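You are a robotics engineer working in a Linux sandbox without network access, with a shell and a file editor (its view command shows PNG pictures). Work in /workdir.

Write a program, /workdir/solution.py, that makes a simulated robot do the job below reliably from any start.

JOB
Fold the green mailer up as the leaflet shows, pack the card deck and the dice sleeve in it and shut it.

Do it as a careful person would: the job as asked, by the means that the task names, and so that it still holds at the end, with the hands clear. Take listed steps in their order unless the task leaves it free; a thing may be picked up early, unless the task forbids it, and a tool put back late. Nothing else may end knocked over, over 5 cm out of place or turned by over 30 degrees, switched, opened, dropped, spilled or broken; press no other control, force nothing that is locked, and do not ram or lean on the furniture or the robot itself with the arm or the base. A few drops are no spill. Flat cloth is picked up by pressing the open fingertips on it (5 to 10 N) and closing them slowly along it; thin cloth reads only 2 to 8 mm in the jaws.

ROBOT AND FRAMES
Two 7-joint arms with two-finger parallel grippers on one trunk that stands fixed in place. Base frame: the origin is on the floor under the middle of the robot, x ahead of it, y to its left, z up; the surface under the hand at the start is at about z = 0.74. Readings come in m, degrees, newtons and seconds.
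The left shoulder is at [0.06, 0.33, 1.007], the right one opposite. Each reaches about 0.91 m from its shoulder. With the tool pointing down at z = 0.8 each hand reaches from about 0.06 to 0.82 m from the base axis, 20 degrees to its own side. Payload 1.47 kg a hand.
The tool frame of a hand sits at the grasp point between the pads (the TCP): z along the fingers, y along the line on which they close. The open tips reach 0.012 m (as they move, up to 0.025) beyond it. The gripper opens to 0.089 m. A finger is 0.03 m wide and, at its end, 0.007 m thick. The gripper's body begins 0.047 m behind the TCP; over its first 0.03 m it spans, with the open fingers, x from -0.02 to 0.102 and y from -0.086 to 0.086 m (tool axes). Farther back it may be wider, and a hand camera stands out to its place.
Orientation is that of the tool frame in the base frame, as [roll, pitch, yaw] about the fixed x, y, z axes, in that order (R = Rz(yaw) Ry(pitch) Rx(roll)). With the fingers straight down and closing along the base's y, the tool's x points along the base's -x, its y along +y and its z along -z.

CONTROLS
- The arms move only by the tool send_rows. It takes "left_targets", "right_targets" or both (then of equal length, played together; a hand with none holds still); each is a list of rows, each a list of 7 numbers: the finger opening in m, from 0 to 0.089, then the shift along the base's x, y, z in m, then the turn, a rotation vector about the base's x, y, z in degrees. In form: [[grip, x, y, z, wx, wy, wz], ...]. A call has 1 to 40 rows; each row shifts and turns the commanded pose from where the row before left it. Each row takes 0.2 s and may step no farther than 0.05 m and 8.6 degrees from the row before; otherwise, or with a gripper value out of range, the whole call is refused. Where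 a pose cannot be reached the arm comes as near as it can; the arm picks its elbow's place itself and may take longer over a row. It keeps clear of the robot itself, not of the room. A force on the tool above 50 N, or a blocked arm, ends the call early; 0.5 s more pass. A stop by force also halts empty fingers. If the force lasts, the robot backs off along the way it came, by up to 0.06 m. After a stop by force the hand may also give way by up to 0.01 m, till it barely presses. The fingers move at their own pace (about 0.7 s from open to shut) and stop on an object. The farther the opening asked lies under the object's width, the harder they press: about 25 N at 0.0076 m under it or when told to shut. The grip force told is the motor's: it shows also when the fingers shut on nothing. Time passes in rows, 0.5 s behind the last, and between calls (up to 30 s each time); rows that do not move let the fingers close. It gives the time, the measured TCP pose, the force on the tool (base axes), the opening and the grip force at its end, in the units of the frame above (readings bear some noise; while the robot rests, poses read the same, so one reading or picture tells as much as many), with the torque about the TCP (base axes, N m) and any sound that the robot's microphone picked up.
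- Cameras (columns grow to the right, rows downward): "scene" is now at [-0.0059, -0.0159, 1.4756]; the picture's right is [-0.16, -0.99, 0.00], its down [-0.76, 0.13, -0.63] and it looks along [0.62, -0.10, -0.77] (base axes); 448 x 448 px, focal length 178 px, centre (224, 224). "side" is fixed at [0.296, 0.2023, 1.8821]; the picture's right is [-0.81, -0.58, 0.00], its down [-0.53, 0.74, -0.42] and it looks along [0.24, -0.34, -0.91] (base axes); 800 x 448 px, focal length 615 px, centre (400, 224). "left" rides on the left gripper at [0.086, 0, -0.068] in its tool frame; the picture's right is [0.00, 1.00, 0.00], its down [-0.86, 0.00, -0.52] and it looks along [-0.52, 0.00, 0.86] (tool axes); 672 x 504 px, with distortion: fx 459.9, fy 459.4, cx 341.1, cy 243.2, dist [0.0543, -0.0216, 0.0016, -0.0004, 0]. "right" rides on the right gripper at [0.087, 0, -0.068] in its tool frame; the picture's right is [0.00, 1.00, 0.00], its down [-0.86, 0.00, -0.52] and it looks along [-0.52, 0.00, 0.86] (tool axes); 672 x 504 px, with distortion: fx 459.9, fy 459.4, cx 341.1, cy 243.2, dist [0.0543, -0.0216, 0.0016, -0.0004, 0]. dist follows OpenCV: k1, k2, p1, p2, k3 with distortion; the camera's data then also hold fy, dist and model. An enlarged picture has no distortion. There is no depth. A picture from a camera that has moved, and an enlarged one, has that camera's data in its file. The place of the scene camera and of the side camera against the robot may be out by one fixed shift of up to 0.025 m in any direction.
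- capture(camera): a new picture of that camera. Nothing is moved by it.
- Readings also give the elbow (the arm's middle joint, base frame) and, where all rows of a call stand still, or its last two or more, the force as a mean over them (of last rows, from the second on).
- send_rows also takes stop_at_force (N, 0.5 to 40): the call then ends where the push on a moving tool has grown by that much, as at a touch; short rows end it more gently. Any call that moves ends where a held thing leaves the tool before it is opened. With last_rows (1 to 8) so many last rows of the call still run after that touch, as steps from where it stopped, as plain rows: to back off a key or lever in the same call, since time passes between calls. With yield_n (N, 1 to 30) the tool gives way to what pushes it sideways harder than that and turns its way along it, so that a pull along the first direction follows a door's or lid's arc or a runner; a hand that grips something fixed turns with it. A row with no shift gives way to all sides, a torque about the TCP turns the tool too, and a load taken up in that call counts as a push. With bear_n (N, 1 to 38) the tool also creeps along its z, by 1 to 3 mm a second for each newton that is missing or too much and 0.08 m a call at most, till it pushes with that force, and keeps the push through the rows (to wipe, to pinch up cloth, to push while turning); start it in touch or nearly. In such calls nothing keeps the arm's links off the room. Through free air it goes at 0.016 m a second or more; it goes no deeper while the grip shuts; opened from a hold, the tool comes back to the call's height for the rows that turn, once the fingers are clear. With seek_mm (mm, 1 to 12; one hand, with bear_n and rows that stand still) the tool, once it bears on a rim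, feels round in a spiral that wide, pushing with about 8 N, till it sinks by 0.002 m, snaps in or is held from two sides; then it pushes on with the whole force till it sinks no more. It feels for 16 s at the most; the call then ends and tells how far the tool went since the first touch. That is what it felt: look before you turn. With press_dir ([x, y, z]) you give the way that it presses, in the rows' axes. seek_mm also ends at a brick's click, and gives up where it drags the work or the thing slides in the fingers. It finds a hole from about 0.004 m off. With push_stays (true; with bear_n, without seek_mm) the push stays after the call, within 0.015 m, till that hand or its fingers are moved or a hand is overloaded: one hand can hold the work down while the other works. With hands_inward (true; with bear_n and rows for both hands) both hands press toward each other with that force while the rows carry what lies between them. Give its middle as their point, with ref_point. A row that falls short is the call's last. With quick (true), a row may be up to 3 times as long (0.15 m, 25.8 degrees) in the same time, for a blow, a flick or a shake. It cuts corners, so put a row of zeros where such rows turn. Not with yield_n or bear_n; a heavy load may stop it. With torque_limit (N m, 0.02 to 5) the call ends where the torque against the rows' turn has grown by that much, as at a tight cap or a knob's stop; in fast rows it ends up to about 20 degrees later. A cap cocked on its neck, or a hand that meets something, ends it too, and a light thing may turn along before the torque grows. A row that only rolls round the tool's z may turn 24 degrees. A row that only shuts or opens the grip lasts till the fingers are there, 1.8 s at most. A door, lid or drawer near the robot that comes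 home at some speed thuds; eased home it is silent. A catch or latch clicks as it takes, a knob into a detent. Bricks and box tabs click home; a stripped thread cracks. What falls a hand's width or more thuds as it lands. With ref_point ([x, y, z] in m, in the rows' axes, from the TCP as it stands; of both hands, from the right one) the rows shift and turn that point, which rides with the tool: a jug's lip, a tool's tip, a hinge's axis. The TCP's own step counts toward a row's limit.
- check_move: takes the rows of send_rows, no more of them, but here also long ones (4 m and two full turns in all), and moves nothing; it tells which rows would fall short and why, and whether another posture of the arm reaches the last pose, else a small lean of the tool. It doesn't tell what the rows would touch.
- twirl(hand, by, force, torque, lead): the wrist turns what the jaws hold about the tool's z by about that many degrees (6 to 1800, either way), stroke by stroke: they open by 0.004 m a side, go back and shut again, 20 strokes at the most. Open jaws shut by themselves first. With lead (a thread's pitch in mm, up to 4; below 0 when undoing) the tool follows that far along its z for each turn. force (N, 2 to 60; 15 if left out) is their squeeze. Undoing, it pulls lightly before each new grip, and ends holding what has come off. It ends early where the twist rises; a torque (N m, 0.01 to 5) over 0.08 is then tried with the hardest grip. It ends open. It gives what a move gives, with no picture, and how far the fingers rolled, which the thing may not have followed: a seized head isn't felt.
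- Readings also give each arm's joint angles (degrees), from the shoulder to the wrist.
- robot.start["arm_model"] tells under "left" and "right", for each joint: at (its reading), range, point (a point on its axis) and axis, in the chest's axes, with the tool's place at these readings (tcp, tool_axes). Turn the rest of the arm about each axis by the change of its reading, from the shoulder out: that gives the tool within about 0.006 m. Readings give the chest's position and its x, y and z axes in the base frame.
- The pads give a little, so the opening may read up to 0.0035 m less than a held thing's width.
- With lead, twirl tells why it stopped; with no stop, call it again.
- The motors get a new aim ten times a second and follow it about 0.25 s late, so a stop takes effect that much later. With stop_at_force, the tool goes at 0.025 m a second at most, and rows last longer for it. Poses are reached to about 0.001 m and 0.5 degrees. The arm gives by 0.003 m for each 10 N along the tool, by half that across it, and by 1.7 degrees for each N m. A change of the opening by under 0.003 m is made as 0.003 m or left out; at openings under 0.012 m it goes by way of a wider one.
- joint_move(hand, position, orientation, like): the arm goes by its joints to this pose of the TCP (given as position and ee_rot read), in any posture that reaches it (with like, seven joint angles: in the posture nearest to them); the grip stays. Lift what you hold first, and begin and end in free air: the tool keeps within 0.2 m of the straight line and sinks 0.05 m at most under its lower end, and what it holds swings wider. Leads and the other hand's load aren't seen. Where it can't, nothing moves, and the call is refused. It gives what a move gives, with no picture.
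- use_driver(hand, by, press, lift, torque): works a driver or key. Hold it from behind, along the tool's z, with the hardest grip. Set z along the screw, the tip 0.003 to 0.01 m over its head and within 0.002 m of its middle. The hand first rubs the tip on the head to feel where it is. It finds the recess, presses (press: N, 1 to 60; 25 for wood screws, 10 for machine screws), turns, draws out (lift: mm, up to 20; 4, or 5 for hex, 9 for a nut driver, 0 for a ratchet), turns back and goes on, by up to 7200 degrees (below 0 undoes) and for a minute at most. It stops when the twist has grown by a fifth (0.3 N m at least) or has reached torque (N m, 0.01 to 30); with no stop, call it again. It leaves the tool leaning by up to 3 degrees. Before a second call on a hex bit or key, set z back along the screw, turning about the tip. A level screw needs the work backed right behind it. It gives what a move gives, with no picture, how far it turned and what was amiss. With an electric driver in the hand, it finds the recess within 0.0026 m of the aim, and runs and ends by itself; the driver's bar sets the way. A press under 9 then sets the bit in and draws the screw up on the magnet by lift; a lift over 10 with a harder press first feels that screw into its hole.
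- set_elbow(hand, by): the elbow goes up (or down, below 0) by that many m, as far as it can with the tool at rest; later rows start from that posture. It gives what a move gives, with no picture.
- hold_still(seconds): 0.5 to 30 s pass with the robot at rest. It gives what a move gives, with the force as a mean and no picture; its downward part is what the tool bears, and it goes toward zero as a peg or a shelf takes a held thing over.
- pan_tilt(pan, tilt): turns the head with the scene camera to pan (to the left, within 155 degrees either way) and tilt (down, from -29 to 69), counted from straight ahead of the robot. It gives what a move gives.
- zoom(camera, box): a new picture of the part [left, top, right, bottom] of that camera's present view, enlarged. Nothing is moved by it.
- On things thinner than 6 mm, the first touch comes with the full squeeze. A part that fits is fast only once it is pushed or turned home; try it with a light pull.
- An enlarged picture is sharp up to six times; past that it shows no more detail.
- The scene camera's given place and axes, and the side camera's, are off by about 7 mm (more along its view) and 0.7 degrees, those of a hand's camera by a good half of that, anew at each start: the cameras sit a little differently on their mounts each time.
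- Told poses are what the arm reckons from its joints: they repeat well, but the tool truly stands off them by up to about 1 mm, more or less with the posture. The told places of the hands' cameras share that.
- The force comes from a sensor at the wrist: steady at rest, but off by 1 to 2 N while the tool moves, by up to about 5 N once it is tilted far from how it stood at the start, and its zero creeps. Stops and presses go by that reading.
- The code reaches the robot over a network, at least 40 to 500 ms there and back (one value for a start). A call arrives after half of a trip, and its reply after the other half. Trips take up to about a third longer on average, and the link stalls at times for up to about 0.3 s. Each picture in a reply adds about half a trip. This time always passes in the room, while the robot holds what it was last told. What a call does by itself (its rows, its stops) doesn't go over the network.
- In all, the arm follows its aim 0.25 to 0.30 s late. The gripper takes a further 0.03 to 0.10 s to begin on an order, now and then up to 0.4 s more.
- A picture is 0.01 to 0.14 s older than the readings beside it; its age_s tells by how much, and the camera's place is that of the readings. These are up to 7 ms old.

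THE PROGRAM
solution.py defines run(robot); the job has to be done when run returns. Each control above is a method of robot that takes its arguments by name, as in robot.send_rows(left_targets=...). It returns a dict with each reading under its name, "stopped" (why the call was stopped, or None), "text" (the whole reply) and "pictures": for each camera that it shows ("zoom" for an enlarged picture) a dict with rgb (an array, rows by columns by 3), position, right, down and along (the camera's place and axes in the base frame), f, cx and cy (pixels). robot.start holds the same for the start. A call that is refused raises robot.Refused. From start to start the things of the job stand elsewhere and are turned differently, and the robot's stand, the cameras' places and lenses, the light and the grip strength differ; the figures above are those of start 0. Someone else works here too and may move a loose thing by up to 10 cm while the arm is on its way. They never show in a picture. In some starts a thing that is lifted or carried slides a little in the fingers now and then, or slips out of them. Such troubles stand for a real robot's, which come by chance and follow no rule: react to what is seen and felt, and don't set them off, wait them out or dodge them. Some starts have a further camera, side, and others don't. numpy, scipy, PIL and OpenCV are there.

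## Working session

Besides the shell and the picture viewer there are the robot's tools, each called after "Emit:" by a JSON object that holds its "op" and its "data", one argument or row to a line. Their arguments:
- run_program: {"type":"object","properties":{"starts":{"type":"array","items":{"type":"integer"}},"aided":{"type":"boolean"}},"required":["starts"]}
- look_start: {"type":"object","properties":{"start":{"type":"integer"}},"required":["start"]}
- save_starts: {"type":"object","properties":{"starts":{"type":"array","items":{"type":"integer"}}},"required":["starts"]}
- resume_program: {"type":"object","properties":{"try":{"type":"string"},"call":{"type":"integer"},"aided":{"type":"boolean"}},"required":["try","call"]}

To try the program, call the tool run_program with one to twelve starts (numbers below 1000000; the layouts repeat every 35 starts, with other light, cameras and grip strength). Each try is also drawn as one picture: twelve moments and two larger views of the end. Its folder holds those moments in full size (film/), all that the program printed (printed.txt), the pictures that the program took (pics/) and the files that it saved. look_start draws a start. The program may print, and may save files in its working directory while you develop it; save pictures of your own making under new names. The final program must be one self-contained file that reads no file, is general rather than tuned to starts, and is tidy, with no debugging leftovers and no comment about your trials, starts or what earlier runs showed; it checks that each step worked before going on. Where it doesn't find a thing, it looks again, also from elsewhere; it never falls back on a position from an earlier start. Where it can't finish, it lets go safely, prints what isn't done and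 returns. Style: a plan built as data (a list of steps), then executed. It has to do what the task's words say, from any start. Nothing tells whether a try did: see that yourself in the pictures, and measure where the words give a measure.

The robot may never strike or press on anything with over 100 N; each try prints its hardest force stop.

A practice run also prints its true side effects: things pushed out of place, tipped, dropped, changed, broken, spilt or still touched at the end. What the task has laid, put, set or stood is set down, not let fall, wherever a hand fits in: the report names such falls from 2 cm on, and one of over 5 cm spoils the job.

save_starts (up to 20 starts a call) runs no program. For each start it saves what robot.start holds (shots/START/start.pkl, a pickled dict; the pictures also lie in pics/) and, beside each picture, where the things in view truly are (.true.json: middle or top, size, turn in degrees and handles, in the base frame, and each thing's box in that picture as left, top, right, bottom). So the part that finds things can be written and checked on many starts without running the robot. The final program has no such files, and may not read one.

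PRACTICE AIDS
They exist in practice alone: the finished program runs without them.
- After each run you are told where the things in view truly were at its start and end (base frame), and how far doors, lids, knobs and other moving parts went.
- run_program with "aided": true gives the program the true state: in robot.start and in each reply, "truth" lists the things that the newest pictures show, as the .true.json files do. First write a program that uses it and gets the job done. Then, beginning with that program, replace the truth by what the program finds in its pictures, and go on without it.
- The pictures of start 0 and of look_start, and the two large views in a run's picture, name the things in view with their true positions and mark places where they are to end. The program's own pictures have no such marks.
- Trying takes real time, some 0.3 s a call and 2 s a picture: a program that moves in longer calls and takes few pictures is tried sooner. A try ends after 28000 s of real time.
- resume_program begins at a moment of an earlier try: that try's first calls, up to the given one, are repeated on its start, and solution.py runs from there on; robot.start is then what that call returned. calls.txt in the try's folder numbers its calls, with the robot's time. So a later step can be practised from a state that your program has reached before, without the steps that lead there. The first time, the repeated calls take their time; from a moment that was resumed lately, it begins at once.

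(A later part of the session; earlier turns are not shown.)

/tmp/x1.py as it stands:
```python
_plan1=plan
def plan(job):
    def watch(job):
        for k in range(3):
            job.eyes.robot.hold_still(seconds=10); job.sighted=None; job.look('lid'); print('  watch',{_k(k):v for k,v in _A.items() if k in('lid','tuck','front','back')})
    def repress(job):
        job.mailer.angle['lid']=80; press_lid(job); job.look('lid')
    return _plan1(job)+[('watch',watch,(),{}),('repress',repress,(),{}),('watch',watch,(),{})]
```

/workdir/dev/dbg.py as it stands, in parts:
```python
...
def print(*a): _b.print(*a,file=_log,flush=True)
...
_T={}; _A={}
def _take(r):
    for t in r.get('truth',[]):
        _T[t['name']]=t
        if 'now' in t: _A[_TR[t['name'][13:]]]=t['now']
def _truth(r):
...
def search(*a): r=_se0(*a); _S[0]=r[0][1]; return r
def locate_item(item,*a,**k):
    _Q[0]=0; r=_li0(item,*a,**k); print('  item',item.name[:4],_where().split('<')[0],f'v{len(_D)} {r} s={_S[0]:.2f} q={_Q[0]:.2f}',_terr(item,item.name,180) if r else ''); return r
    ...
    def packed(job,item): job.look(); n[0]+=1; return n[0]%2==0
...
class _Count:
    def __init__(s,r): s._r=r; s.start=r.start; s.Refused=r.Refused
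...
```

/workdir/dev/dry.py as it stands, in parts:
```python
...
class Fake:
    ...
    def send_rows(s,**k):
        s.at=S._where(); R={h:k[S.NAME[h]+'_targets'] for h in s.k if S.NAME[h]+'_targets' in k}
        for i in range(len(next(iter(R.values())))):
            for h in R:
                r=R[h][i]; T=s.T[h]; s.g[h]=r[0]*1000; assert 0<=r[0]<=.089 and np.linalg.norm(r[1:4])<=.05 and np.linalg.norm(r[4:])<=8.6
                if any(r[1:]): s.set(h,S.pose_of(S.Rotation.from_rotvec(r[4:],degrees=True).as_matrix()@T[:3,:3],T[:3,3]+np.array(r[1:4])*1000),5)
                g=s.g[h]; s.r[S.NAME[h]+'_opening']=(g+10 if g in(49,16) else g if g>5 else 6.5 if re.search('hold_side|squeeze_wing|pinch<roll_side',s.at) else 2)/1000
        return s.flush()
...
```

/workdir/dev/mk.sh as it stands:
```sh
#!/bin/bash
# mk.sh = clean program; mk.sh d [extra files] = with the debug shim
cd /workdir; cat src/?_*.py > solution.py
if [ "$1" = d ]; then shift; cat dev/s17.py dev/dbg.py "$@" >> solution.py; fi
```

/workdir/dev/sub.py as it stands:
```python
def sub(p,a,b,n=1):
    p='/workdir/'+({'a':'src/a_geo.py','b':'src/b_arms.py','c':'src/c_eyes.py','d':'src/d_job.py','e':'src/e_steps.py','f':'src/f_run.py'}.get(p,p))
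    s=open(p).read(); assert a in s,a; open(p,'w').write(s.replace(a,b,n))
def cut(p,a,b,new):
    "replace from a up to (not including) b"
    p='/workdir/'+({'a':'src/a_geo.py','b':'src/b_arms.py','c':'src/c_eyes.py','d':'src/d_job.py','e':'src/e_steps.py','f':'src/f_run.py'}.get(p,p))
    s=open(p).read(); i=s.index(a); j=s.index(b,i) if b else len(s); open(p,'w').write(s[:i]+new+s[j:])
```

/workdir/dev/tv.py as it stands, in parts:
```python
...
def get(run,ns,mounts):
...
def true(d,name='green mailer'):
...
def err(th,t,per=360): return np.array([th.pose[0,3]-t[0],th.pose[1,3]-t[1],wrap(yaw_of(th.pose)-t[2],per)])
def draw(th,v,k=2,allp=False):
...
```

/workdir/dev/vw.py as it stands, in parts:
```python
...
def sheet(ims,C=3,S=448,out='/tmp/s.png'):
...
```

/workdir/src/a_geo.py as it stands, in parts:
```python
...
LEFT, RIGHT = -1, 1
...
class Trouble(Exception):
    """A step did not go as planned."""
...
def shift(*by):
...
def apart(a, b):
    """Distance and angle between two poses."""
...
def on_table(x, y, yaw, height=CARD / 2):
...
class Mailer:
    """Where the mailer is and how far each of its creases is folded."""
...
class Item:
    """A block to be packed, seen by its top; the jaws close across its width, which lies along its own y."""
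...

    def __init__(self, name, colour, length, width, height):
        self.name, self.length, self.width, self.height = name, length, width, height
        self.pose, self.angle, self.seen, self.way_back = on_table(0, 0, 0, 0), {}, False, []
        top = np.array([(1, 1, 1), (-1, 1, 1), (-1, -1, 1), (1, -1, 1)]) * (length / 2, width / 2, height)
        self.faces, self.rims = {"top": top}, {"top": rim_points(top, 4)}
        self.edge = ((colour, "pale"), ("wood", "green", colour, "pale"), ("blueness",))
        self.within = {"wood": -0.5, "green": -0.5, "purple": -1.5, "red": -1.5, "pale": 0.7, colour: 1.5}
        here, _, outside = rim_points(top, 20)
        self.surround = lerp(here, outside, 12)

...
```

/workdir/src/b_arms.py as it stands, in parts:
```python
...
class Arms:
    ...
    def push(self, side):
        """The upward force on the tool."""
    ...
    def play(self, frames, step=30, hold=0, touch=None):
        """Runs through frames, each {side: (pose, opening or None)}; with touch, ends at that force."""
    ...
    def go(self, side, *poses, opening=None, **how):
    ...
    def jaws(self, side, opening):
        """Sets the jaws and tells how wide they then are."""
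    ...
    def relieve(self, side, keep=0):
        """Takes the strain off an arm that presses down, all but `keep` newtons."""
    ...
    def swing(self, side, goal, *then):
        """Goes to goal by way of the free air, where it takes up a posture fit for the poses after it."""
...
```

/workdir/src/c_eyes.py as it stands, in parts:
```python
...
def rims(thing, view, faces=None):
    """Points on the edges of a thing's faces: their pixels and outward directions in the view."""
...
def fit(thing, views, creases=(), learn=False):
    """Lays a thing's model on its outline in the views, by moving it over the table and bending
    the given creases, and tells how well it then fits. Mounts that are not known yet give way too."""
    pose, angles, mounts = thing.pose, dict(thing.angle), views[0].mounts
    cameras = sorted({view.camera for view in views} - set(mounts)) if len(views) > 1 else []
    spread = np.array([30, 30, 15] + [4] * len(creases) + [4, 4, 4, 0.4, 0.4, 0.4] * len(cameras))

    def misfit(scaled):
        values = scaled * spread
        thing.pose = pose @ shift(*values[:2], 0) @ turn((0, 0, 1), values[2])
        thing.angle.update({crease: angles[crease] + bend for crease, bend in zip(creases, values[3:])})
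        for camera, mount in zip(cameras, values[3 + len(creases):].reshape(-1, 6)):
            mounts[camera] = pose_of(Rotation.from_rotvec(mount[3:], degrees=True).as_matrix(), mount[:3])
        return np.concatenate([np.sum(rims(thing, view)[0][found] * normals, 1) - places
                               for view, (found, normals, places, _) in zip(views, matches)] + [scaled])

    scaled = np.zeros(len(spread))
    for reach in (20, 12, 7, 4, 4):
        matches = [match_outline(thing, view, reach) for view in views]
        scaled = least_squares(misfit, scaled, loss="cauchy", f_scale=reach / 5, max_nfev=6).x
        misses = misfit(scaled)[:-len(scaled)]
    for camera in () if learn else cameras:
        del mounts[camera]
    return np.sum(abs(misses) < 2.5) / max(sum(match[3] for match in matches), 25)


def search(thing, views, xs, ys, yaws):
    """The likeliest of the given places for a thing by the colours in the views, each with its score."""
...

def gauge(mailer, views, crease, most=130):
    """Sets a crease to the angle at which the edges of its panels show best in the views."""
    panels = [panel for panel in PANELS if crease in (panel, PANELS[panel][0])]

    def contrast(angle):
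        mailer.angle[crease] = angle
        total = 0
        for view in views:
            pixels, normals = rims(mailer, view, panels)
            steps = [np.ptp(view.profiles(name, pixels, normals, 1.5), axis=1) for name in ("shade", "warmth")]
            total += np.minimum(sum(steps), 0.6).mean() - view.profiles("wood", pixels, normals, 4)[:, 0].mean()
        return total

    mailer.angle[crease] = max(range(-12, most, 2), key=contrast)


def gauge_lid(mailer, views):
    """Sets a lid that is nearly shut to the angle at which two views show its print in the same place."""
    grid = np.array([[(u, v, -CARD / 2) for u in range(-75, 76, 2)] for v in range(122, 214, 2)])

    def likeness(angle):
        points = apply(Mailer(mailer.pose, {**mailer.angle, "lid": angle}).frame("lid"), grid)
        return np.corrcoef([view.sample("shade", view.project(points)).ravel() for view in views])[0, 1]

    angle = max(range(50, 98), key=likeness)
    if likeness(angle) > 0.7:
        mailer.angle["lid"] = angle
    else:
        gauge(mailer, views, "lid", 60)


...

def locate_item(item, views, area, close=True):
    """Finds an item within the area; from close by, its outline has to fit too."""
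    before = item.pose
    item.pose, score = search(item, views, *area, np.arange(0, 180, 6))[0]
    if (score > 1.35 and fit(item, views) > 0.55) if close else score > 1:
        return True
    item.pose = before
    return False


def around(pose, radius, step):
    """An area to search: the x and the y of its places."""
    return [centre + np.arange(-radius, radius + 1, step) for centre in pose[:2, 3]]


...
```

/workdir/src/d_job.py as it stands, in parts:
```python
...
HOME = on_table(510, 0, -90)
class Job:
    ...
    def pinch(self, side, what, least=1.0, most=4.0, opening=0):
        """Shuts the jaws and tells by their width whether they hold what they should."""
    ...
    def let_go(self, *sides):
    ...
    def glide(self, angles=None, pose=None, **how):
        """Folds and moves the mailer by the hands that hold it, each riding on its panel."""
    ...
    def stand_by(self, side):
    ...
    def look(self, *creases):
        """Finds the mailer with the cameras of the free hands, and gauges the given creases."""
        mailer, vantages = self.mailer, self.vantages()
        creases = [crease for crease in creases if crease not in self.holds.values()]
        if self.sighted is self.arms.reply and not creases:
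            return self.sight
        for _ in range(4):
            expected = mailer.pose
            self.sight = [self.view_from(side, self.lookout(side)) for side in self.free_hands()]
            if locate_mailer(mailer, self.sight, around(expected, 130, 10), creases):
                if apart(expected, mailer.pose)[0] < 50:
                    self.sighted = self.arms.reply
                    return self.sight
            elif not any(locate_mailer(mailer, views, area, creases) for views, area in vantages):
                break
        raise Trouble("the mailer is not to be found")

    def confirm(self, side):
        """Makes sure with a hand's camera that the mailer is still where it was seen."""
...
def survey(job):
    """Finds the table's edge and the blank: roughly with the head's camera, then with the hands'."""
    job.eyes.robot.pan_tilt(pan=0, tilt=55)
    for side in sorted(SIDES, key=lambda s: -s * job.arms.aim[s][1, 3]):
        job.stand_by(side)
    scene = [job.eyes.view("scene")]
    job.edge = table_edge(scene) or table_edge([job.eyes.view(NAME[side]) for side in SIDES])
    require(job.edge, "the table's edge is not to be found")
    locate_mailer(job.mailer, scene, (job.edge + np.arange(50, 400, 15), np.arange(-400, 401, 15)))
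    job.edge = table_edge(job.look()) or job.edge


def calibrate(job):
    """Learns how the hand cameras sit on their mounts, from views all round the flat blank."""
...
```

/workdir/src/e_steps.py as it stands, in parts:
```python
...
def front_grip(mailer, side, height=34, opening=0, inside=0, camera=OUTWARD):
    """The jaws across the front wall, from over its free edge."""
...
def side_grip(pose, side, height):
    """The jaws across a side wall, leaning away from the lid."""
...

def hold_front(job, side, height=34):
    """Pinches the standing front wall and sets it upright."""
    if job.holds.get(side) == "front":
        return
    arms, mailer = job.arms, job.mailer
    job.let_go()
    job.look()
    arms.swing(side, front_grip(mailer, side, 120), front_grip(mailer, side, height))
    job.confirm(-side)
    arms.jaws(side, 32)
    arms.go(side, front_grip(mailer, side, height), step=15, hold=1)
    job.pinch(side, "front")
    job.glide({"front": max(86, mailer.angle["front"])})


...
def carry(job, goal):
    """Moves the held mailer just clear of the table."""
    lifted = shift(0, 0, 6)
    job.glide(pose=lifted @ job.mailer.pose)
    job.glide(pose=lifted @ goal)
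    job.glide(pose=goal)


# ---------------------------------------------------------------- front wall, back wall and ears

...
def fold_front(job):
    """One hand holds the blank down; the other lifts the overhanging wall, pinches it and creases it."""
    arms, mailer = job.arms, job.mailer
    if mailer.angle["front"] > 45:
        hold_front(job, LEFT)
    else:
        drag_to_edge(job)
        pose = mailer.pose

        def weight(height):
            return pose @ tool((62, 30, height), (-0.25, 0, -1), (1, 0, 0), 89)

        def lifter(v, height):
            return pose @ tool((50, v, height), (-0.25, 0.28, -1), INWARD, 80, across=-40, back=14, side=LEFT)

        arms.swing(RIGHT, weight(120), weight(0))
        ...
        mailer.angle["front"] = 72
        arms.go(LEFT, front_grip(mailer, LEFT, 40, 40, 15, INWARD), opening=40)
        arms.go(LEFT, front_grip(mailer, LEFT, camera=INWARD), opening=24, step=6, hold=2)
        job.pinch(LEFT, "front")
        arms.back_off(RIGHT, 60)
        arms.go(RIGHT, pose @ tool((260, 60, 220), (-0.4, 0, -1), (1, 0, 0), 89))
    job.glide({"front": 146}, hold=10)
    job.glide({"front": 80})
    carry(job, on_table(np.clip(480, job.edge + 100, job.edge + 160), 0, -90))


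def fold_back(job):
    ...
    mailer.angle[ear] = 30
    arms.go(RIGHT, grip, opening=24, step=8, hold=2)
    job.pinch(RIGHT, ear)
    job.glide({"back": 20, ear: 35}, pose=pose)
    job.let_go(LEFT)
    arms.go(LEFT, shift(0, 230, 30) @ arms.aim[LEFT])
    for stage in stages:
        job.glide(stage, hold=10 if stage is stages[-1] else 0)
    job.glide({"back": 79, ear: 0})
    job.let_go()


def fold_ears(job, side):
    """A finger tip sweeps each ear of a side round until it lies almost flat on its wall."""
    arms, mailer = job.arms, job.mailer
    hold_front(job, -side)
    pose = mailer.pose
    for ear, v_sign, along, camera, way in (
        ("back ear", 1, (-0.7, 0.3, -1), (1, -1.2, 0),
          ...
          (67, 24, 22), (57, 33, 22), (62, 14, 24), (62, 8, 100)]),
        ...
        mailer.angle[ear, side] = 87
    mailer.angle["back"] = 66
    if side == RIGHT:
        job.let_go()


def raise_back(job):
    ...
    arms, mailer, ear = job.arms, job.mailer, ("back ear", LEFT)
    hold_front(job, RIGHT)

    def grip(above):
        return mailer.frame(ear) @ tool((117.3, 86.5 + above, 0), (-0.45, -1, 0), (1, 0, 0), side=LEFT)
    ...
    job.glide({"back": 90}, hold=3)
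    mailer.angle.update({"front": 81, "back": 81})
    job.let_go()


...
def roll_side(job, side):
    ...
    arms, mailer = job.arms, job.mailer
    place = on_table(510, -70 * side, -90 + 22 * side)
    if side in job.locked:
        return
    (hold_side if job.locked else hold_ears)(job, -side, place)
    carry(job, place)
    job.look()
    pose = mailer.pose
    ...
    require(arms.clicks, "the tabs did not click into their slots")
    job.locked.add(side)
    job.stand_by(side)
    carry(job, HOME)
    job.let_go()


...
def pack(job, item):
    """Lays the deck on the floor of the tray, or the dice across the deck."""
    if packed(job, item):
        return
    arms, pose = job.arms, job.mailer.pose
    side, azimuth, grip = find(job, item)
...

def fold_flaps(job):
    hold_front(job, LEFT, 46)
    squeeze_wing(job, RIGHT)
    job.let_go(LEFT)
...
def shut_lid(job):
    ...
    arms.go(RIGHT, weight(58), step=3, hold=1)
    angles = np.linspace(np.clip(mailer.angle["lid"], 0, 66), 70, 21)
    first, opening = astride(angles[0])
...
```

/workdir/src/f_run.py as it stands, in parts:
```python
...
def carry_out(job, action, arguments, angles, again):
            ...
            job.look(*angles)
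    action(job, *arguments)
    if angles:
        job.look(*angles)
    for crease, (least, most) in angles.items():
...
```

```bash
cd /workdir && cat > /tmp/t8.py <<'E'
from tv import *
deck=Item("card deck", "purple", 91, 59, 19); dice=Item("dice sleeve", "red", 104, 26, 22); ims=[]
for run,n,it in (('043_start9',5,deck),('043_start9',9,deck),('043_start0',5,deck),('043_start11',9,dice)):
    D,V=get(run,[n],{}); t=true(D[0],it.name); v=V[0]
    it.pose=on_table(0,0,0,0); it.pose,s=search(it,V,*around(on_table(*t),120,5),np.arange(0,180,6))[0]; print(n,it.name,round(s,2),round(fit(it,V),2),err(it,t,180))
    c=rims(it,v)[0].mean(0).astype(int); ims.append(draw(it,v,2,True)[max(0,c[1]-140)*2:(c[1]+140)*2,(c[0]-140)*2:(c[0]+140)*2])
vw.sheet(ims,4,400)
E
dev/py /tmp/t8.py
```

```text
5 card deck 2.35 0.5 [-1.73  1.01  0.71]
9 card deck 2.33 0.45 [2.49 2.   0.78]
5 card deck 2.35 0.46 [ 6.42  2.6  -0.33]
9 dice sleeve 2.28 0.69 [-1.57  7.81  0.12]
```

View /tmp/s.png

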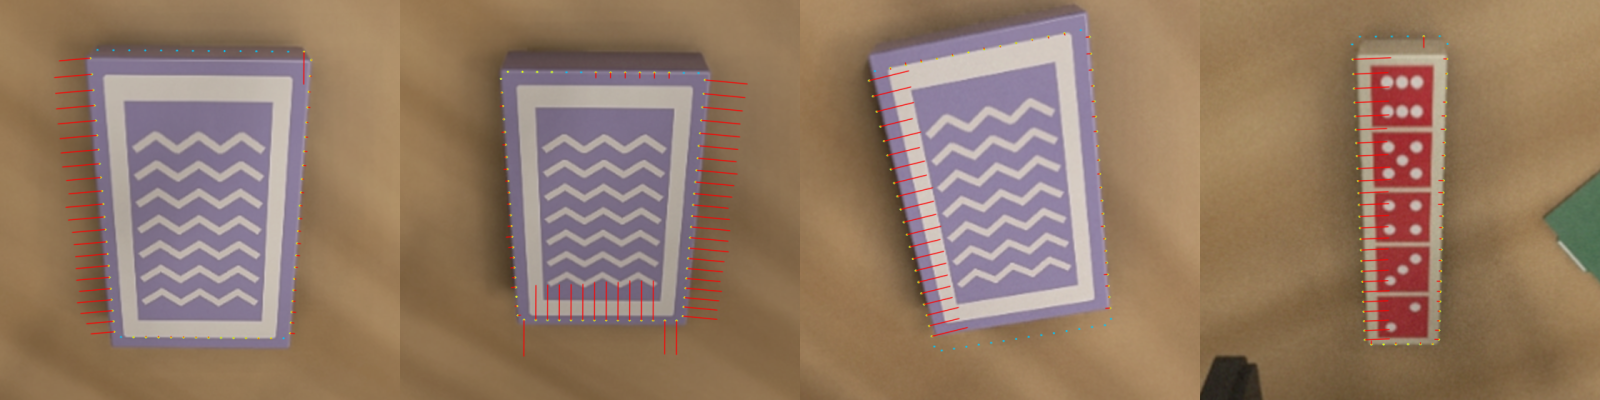

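```bash
cd /workdir && dev/py - <<'E'
from sub import *
sub('c',' - set(mounts)) if len(views) > 1 else []',' - set(mounts))')
sub('a','def __init__(self, name, colour, length, width, height):','def __init__(self, name, colour, border, length, width, height):')
sub('a','''((colour, "pale"), ("wood", "green", colour, "pale"), ("blueness",))''','''((border,), ("wood", "green", "purple", "pale"), ("blueness",))''')
sub('d','"purple", 91','"purple", "purple", 91'); sub('d','"red", 104','"red", "pale", 104')
cut('c','def locate_item(','def around(','''def locate_item(item, views, area, close=True):
    """Finds an item within the area by its colours and, from close by, exactly by its outline."""
    pose, score = search(item, views, *area, np.arange(0, 180, 6))[0]
    if score < (1.4 if close else 1):
        return False
    item.pose = pose
    if close:
        fit(item, views)
    return True


''')
sub('c','def gauge(mailer, views, crease, most=130):','def gauge(mailer, views, crease):')
sub('c','''    mailer.angle[crease] = max(range(-12, most, 2), key=contrast)''','''    most = {"front": 94, "back": 94, "lid": 60, ("outer", LEFT): 90, ("outer", RIGHT): 90}.get(crease, 126)
    mailer.angle[crease] = max(range(-12, most + 1, 2), key=contrast)''')
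sub('c','gauge(mailer, views, "lid", 60)','gauge(mailer, views, "lid")')
sub('dev/dbg.py','''        _T[t['name']]=t
''','''        o=_T.get(t['name'])
        if o and t['name'] in('card deck','dice sleeve') and not any(getattr(v,'name',0)==t['name'] for v in _J[0].holds.values()) and np.linalg.norm(np.subtract(o['centre'],t['centre']))>.008:
            it=_J[0].deck if t['name'][0]=='c' else _J[0].dice
            if np.linalg.norm(it.pose[:2,3]/1000-t['centre'][:2])>.012 and abs(t['centre'][1])>.1 or t.get('tilt',0)>20: print('  MOVED',t['name'],o['centre'],t['centre'],t['yaw'],t.get('tilt'))
        _T[t['name']]=t
''')
E
dev/mk.sh; cat > /tmp/t8.py <<'E'
from tv import *
deck=Item("card deck", "purple","purple", 91, 59, 19); dice=Item("dice sleeve", "red","pale", 104, 26, 22); ims=[]
for run,n,it in (('043_start9',5,deck),('043_start9',9,deck),('043_start9',17,deck),('043_start0',5,deck),('043_start0',8,deck),('043_start11',8,dice),('043_start11',9,dice),('043_start8',9,dice),('043_start5',8,dice),('042_start3',5,deck),('042_start3',55,dice)):
    D,V=get(run,[n],{}); t=true(D[0],it.name); v=V[0]; v.mounts.update(D[0]['mounts'])
    it.pose=on_table(0,0,0,0); it.pose,s=search(it,V,*around(on_table(*t),120,5),np.arange(0,180,6))[0]; print(n,it.name,round(s,2),round(fit(it,V),2),err(it,t,180))
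for ns,it,lev in (([53,54],deck,1.5),([57,58],dice,20.5)):
  D,V=get('042_start3',ns,{}); V[0].mounts.update(D[0]['mounts']); it.pose=on_table(0,0,0,lev); print(locate_item(it,V,around(D[0]['pose'],50,4)),err(it,true(D[-1],it.name),180))
E
dev/py /tmp/t8.py; dev/py dev/replay.py; dev/last.sh 043_start8 'fold_front' 30 | tail -12 | cut -c1-160; dev/last.sh 043_start11 'fold_front' 30 | tail -12 | cut -c1-160
```

```text
5 card deck 2.35 1.0 [1.36 2.69 0.78]
9 card deck 2.33 1.0 [3.41 3.27 0.76]
17 card deck 2.34 0.98 [0.77 2.47 0.78]
5 card deck 2.35 1.0 [ 5.24  1.64 -0.3 ]
8 card deck 2.35 1.0 [ 3.98  0.46 -0.37]
8 dice sleeve 2.21 1.0 [0.81 6.93 0.07]
9 dice sleeve 2.28 0.88 [0.34 7.43 0.01]
9 dice sleeve 2.26 1.0 [-6.43 -1.18  0.12]
8 dice sleeve 2.21 1.0 [2.98 0.58 0.31]
5 card deck 2.14 0.65 [-2.55  4.19 -0.68]
55 dice sleeve 2.26 1.0 [1.4  0.27 0.02]
True [-0.07  1.53  0.11]
True [-0.02 -0.42 -0.11]
[2, 3] True True [-1.09 -0.88  0.37] [] 6
[33] True True [-0.31  1.78 -0.03] [(80, 79.6)] 1
[34, 35] True True [ 0.45  0.46 -0.11] [(77, 75.8)] 5
[37, 38] True True [0.61 0.81 0.21] [(94, 91.3), (84, 83.8)] 5
[40] True True [0.3  0.06 0.5 ] [(90, 90.1), (88, 84.2)] 3
[45, 46] True True [0.79 0.61 0.04] [(90, 89.6)] 3
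[60, 61] True True [0.61 0.38 0.35] [(82, 83.2), (102, 103.6), (98, 98.9)] 5
[63, 64] True True [-0.04  0.46 -0.04] [(90, 91.1)] 5
[65, 66] True True [ 0.59  0.13 -0.04] [(83, 83.8)] 4
pinch<fold_front:857 #135 |l e=2,-1,2 F=3,-3,0 g=2.1 dbox=3,1,0,-0 fr=71
fold_front:858 #136 |r e=0,-1,0 F=1,0,0 g=88.7 dbox=1,2,0,-0 fr=71
fold_front:859 #137 |r e=0,0,-1 F=0,0,0 g=88.7 dbox=1,2,0,-0 fr=71
glide<fold_front:860 #138 |l e=0,-1,1 F=0,1,1 g=2.1 dbox=11,2,4,2 fr=142 feL=-5 ba=3 feR=-5
glide<fold_front:861 #139 |l e=0,0,0 F=0,0,0 g=2.1 dbox=-3,1,9,-0 fr=76
glide:635<carry<fold_front:862 #140 |l e=0,0,0 F=0,0,0 g=2.1 dbox=-3,1,8,-0 fr=75
glide:635<carry<fold_front:862 #141 |l e=0,0,1 F=0,0,0 g=2.1 dbox=-3,1,9,0 fr=75
glide:635<carry<fold_front:862 #142 |l e=0,0,0 F=0,0,0 g=2.1 dbox=-3,1,10,0 fr=76
ile "solution.py", line 547, in fits_from
    if fit(mailer, views, loose + ["lid"] * ("back" in loose and mailer.angle["lid"] < 50)) > 0.72:
                                  ~~~~~~~~^~~~~~~~~~~~~~~~~~~~~~~~~~~~~~~~~~~~~~~~~~~~~~~~
TypeError: can't multiply sequence by non-int of type 'numpy.bool'
pinch<fold_front:857 #104 |l e=1,-1,1 F=2,-2,0 g=2.0 dbox=2,1,0,0 fr=71
fold_front:858 #105 |r e=0,0,0 F=0,0,0 g=88.7 dbox=-0,1,0,0 fr=72
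fold_front:859 #106 |r e=0,-1,0 F=0,0,1 g=88.7 dbox=-0,1,0,0 fr=72
glide<fold_front:860 #107 |l e=0,0,1 F=0,0,2 g=2.0 dbox=-1,1,0,0 fr=146 feL=-9 feR=-9
glide<fold_front:861 #108 |l e=-1,0,2 F=0,0,3 g=2.0 dbox=-1,1,1,0 fr=80
glide:635<carry<fold_front:862 #109 |l e=0,0,0 F=0,0,0 g=2.0 dbox=-0,2,-2,0 fr=79
glide:635<carry<fold_front:862 #110 |l e=0,-1,0 F=0,0,0 g=2.0 dbox=-1,2,-3,0 fr=78
glide:635<carry<fold_front:862 #111 |l e=1,0,1 F=-4,4,13 g=2.0 dbox=1,2,0,0 fr=80
ile "solution.py", line 547, in fits_from
    if fit(mailer, views, loose + ["lid"] * ("back" in loose and mailer.angle["lid"] < 50)) > 0.72:
                                  ~~~~~~~~^~~~~~~~~~~~~~~~~~~~~~~~~~~~~~~~~~~~~~~~~~~~~~~~
TypeError: can't multiply sequence by non-int of type 'numpy.bool'
```

```bash
cd /workdir && dev/py - <<'E'
from sub import *
cut('e','def hold_front(','# ---------------------------------------------------------------- front wall, back','''def hold_front(job, side, height=34, then=()):
    """Pinches the standing front wall and sets it upright; `then` are places to which it is to go."""
    arms, mailer = job.arms, job.mailer
    job.look()
    grips = [front_grip(Mailer(pose, mailer.angle), side, height) for pose in (mailer.pose, *then)]
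    arms.swing(side, front_grip(mailer, side, 120), *grips)
    job.confirm(-side)
    arms.jaws(side, 32)
    arms.go(side, grips[0], step=15, hold=1)
    job.pinch(side, "front")
    job.glide({"front": max(86, mailer.angle["front"])})


def hold_side(job, side):
    """Pinches a side wall that is locked, or else both its ears, pressed down to square the other walls."""
    arms, pose = job.arms, job.mailer.pose
    arms.swing(side, side_grip(pose, side, 130), side_grip(pose, side, 12))
    job.confirm(-side)
    arms.go(side, side_grip(pose, side, 90), opening=32)
    if side in job.locked:
        arms.go(side, side_grip(pose, side, 35), step=15, hold=1)
        job.pinch(side, "floor", 4.5, 9.5)
        return
    arms.go(side, side_grip(pose, side, 22), step=15, hold=1)
    job.pinch(side, "floor")
    for height in (10, 4, 0, -3, -6, -9):
        arms.go(side, side_grip(pose, side, height), step=2, hold=2)
        if arms.pose(side)[2, 3] < side_grip(pose, side, 10)[2, 3] or arms.push(side) > 30:
            break
    arms.relieve(side, 4)
    job.mailer.angle.update({"front": 91, "back": 91, ("front ear", side): 90, ("back ear", side): 90})


def carry(job, side, goal):
    """Carries the held mailer just clear of the table, sets it down by feel and lets go."""
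    arms, lifted = job.arms, shift(0, 0, 6)
    job.glide(pose=lifted @ job.mailer.pose)
    arms.play(job.ride({}, lifted @ goal))
    arms.go(side, shift(0, 0, -24) @ arms.aim[side], step=2, touch=4)
    arms.relieve(side)
    job.mailer.pose = goal
    job.let_go()


def put_at(job, goal, side=LEFT):
    """Brings the mailer to a place by its front wall, unless it stands there."""
    for _ in range(4):
        job.look()
        distance, angle = apart(job.mailer.pose, goal)
        if distance < 25 and angle < 8:
            return
        hold_front(job, side, 40, [goal])
        carry(job, side, goal)
    raise Trouble("the mailer does not stay where it is put")


def bench(job):
    """Where the blank lies clear of the table's edge and of the leaflet."""
    return on_table(np.clip(480, job.edge + 100, job.edge + 160), 0, -90)


''')
sub('e','arms.play(job.ride({}, lifted @ goal))','job.glide(pose=lifted @ goal)')
sub('e','''    carry(job, on_table(np.clip(480, job.edge + 100, job.edge + 160), 0, -90))''','''    carry(job, LEFT, bench(job))''')
sub('e','''    hold_front(job, LEFT)
    job.look()
    pose = mailer.pose
    tipped''','''    put_at(job, bench(job))
    hold_front(job, LEFT)
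    job.look()
    pose = mailer.pose
    tipped''')
sub('e','''    job.glide({"back": 79, ear: 0})
    job.let_go()
''','''    job.glide({"back": 79, ear: 0})
''')
sub('e','''    hold_front(job, -side)
    pose = mailer.pose
''','''    put_at(job, bench(job))
    hold_front(job, -side)
    pose = mailer.pose
''')
sub('e','''    mailer.angle["back"] = 66
    if side == RIGHT:
        job.let_go()
''','''    mailer.angle.update({"front": 81, "back": 66})
''')
sub('e','''    hold_front(job, RIGHT)

''','''    put_at(job, bench(job))
    hold_front(job, RIGHT)

''')
sub('e','''    mailer.angle.update({"front": 81, "back": 81})
    job.let_go()
''','''    mailer.angle.update({"front": 81, "back": 78})
''')
cut('e','''    place = on_table(510, -70 * side''','''    job.look()
    pose = mailer.pose

    def mark(u, z''','''    if side in job.locked:
        return
    put_at(job, on_table(510, -70 * side, -90 + 22 * side), side)
    hold_side(job, -side)
''')
sub('e','''    job.locked.add(side)
    job.stand_by(side)
    carry(job, HOME)
    job.let_go()
''','''    job.locked.add(side)
''')
sub('e','''    if packed(job, item):
        return
    arms, pose''','''    put_at(job, HOME)
    if packed(job, item):
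        return
    arms, pose''')
sub('e','''def fold_flaps(job):
''','''def fold_flaps(job):
    put_at(job, HOME)
''')
sub('e','''    arms, mailer = job.arms, job.mailer
    job.look()
    pose = mailer.pose

    def lid(angle)''','''    arms, mailer = job.arms, job.mailer
    if mailer.angle["lid"] > 66:
        return
    job.look()
    pose = mailer.pose

    def lid(angle)''')
sub('e','np.linspace(np.clip(mailer.angle["lid"], 0, 66), 70, 21)','np.linspace(max(mailer.angle["lid"], 0), 70, 21)')
sub('f','''    action(job, *arguments)
    if angles:''','''    action(job, *arguments)
    job.let_go()
    if angles:''')
sub('d','''        creases = [crease for crease in creases if crease not in self.holds.values()]
''','')
E
dev/mk.sh d; python3 dev/dry.py 260 440,-71,-90 480,214,132 500,-350,0; echo; python3 dev/dry.py 422 560,0,-60 600,300,0 600,-350,30
```

```text
  !! margin -65 [83, -47, -15, 143, -23, 66, -14] swing<fold_front:859
glide<fold_front:871 l:IKERR=-7
Could not roll in the right side wall: the left hand shut to 6.5 mm and missed its hold
Could not roll in the right side wall: the left hand shut to 6.5 mm and missed its hold
Could not roll in the right side wall: the left hand shut to 6.5 mm and missed its hold
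Could not roll in the right side wall: the left hand shut to 6.5 mm and missed its hold
Not done: roll in the right side wall; roll in the left side wall; pack the card deck; pack the dice sleeve; fold the wings and the tuck; shut the lid; press the lid home

  !! margin 5 [75, -27, -30, 129, -18, 55, -39] swing<fold_front:859
Could not roll in the right side wall: the left hand shut to 6.5 mm and missed its hold
Could not roll in the right side wall: the left hand shut to 6.5 mm and missed its hold
Could not roll in the right side wall: the left hand shut to 6.5 mm and missed its hold
Could not roll in the right side wall: the left hand shut to 6.5 mm and missed its hold
Not done: roll in the right side wall; roll in the left side wall; pack the card deck; pack the dice sleeve; fold the wings and the tuck; shut the lid; press the lid home
```

```bash
cd /workdir && dev/py - <<'E'
from sub import *
sub('dev/dry.py',"re.search('hold_side|squeeze_wing|pinch<roll_side',s.at)","re.search('squeeze_wing|pinch<roll_side',s.at) or 'hold_side' in s.at and S._J[0].locked")
E
python3 dev/dry.py 260 440,-71,-90 480,214,132 500,-350,0; echo; PAN=1 python3 dev/dry.py 422 560,0,-60 600,300,0 600,-350,30 | grep -v 'wing\|tuck\|shut_lid'; dev/mk.sh d /tmp/x1.py
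```

```text
  !! margin -65 [83, -47, -15, 143, -23, 66, -14] swing<fold_front:859
glide<fold_front:871 l:IKERR=-7
bring<pack:1138 l:J7lim=4

carry<fold_front:872 l:knu/fr=-1 l:ink/fr=0
relieve:344<carry<fold_front:872 l:knu/fr=0 l:ink/fr=0
fold_back:894 r:cam/wR=1
carry:791<put_at<roll_side:954 r:knu/fr=1
relieve:344<carry<put_at<roll_side:954 r:knu/fr=1
hold_side<roll_side:955 l:ink/feL=2 l:knu/feL=0
relieve:344<hold_side<roll_side:955 l:knu/feL=0 l:ink/feL=2
roll_side:986 r:ink/oR=1 r:ink/rR=1
relieve<roll_side:987 r:ink/oR=1 r:ink/rR=1
carry:791<put_at<roll_side:954 l:knu/fr=2
relieve:344<carry<put_at<roll_side:954 l:knu/fr=2
roll_side:986 l:ink/oL=1 l:ink/rL=1
relieve<roll_side:987 l:ink/oL=1 l:ink/rL=1
carry:791<put_at<pack:1123 l:knu/fr=2
relieve:344<carry<put_at<pack:1123 l:knu/fr=2
bring<pack:1138 l:J7lim=4
set_down<pack:1141 r:ouu/li=2 r:out/li=2 r:ouu/tu=1 r:out/tu=2
```

```bash
cd /workdir
cp /tmp/x1.py dev/x_watch.py
```

```text
(no output)
```

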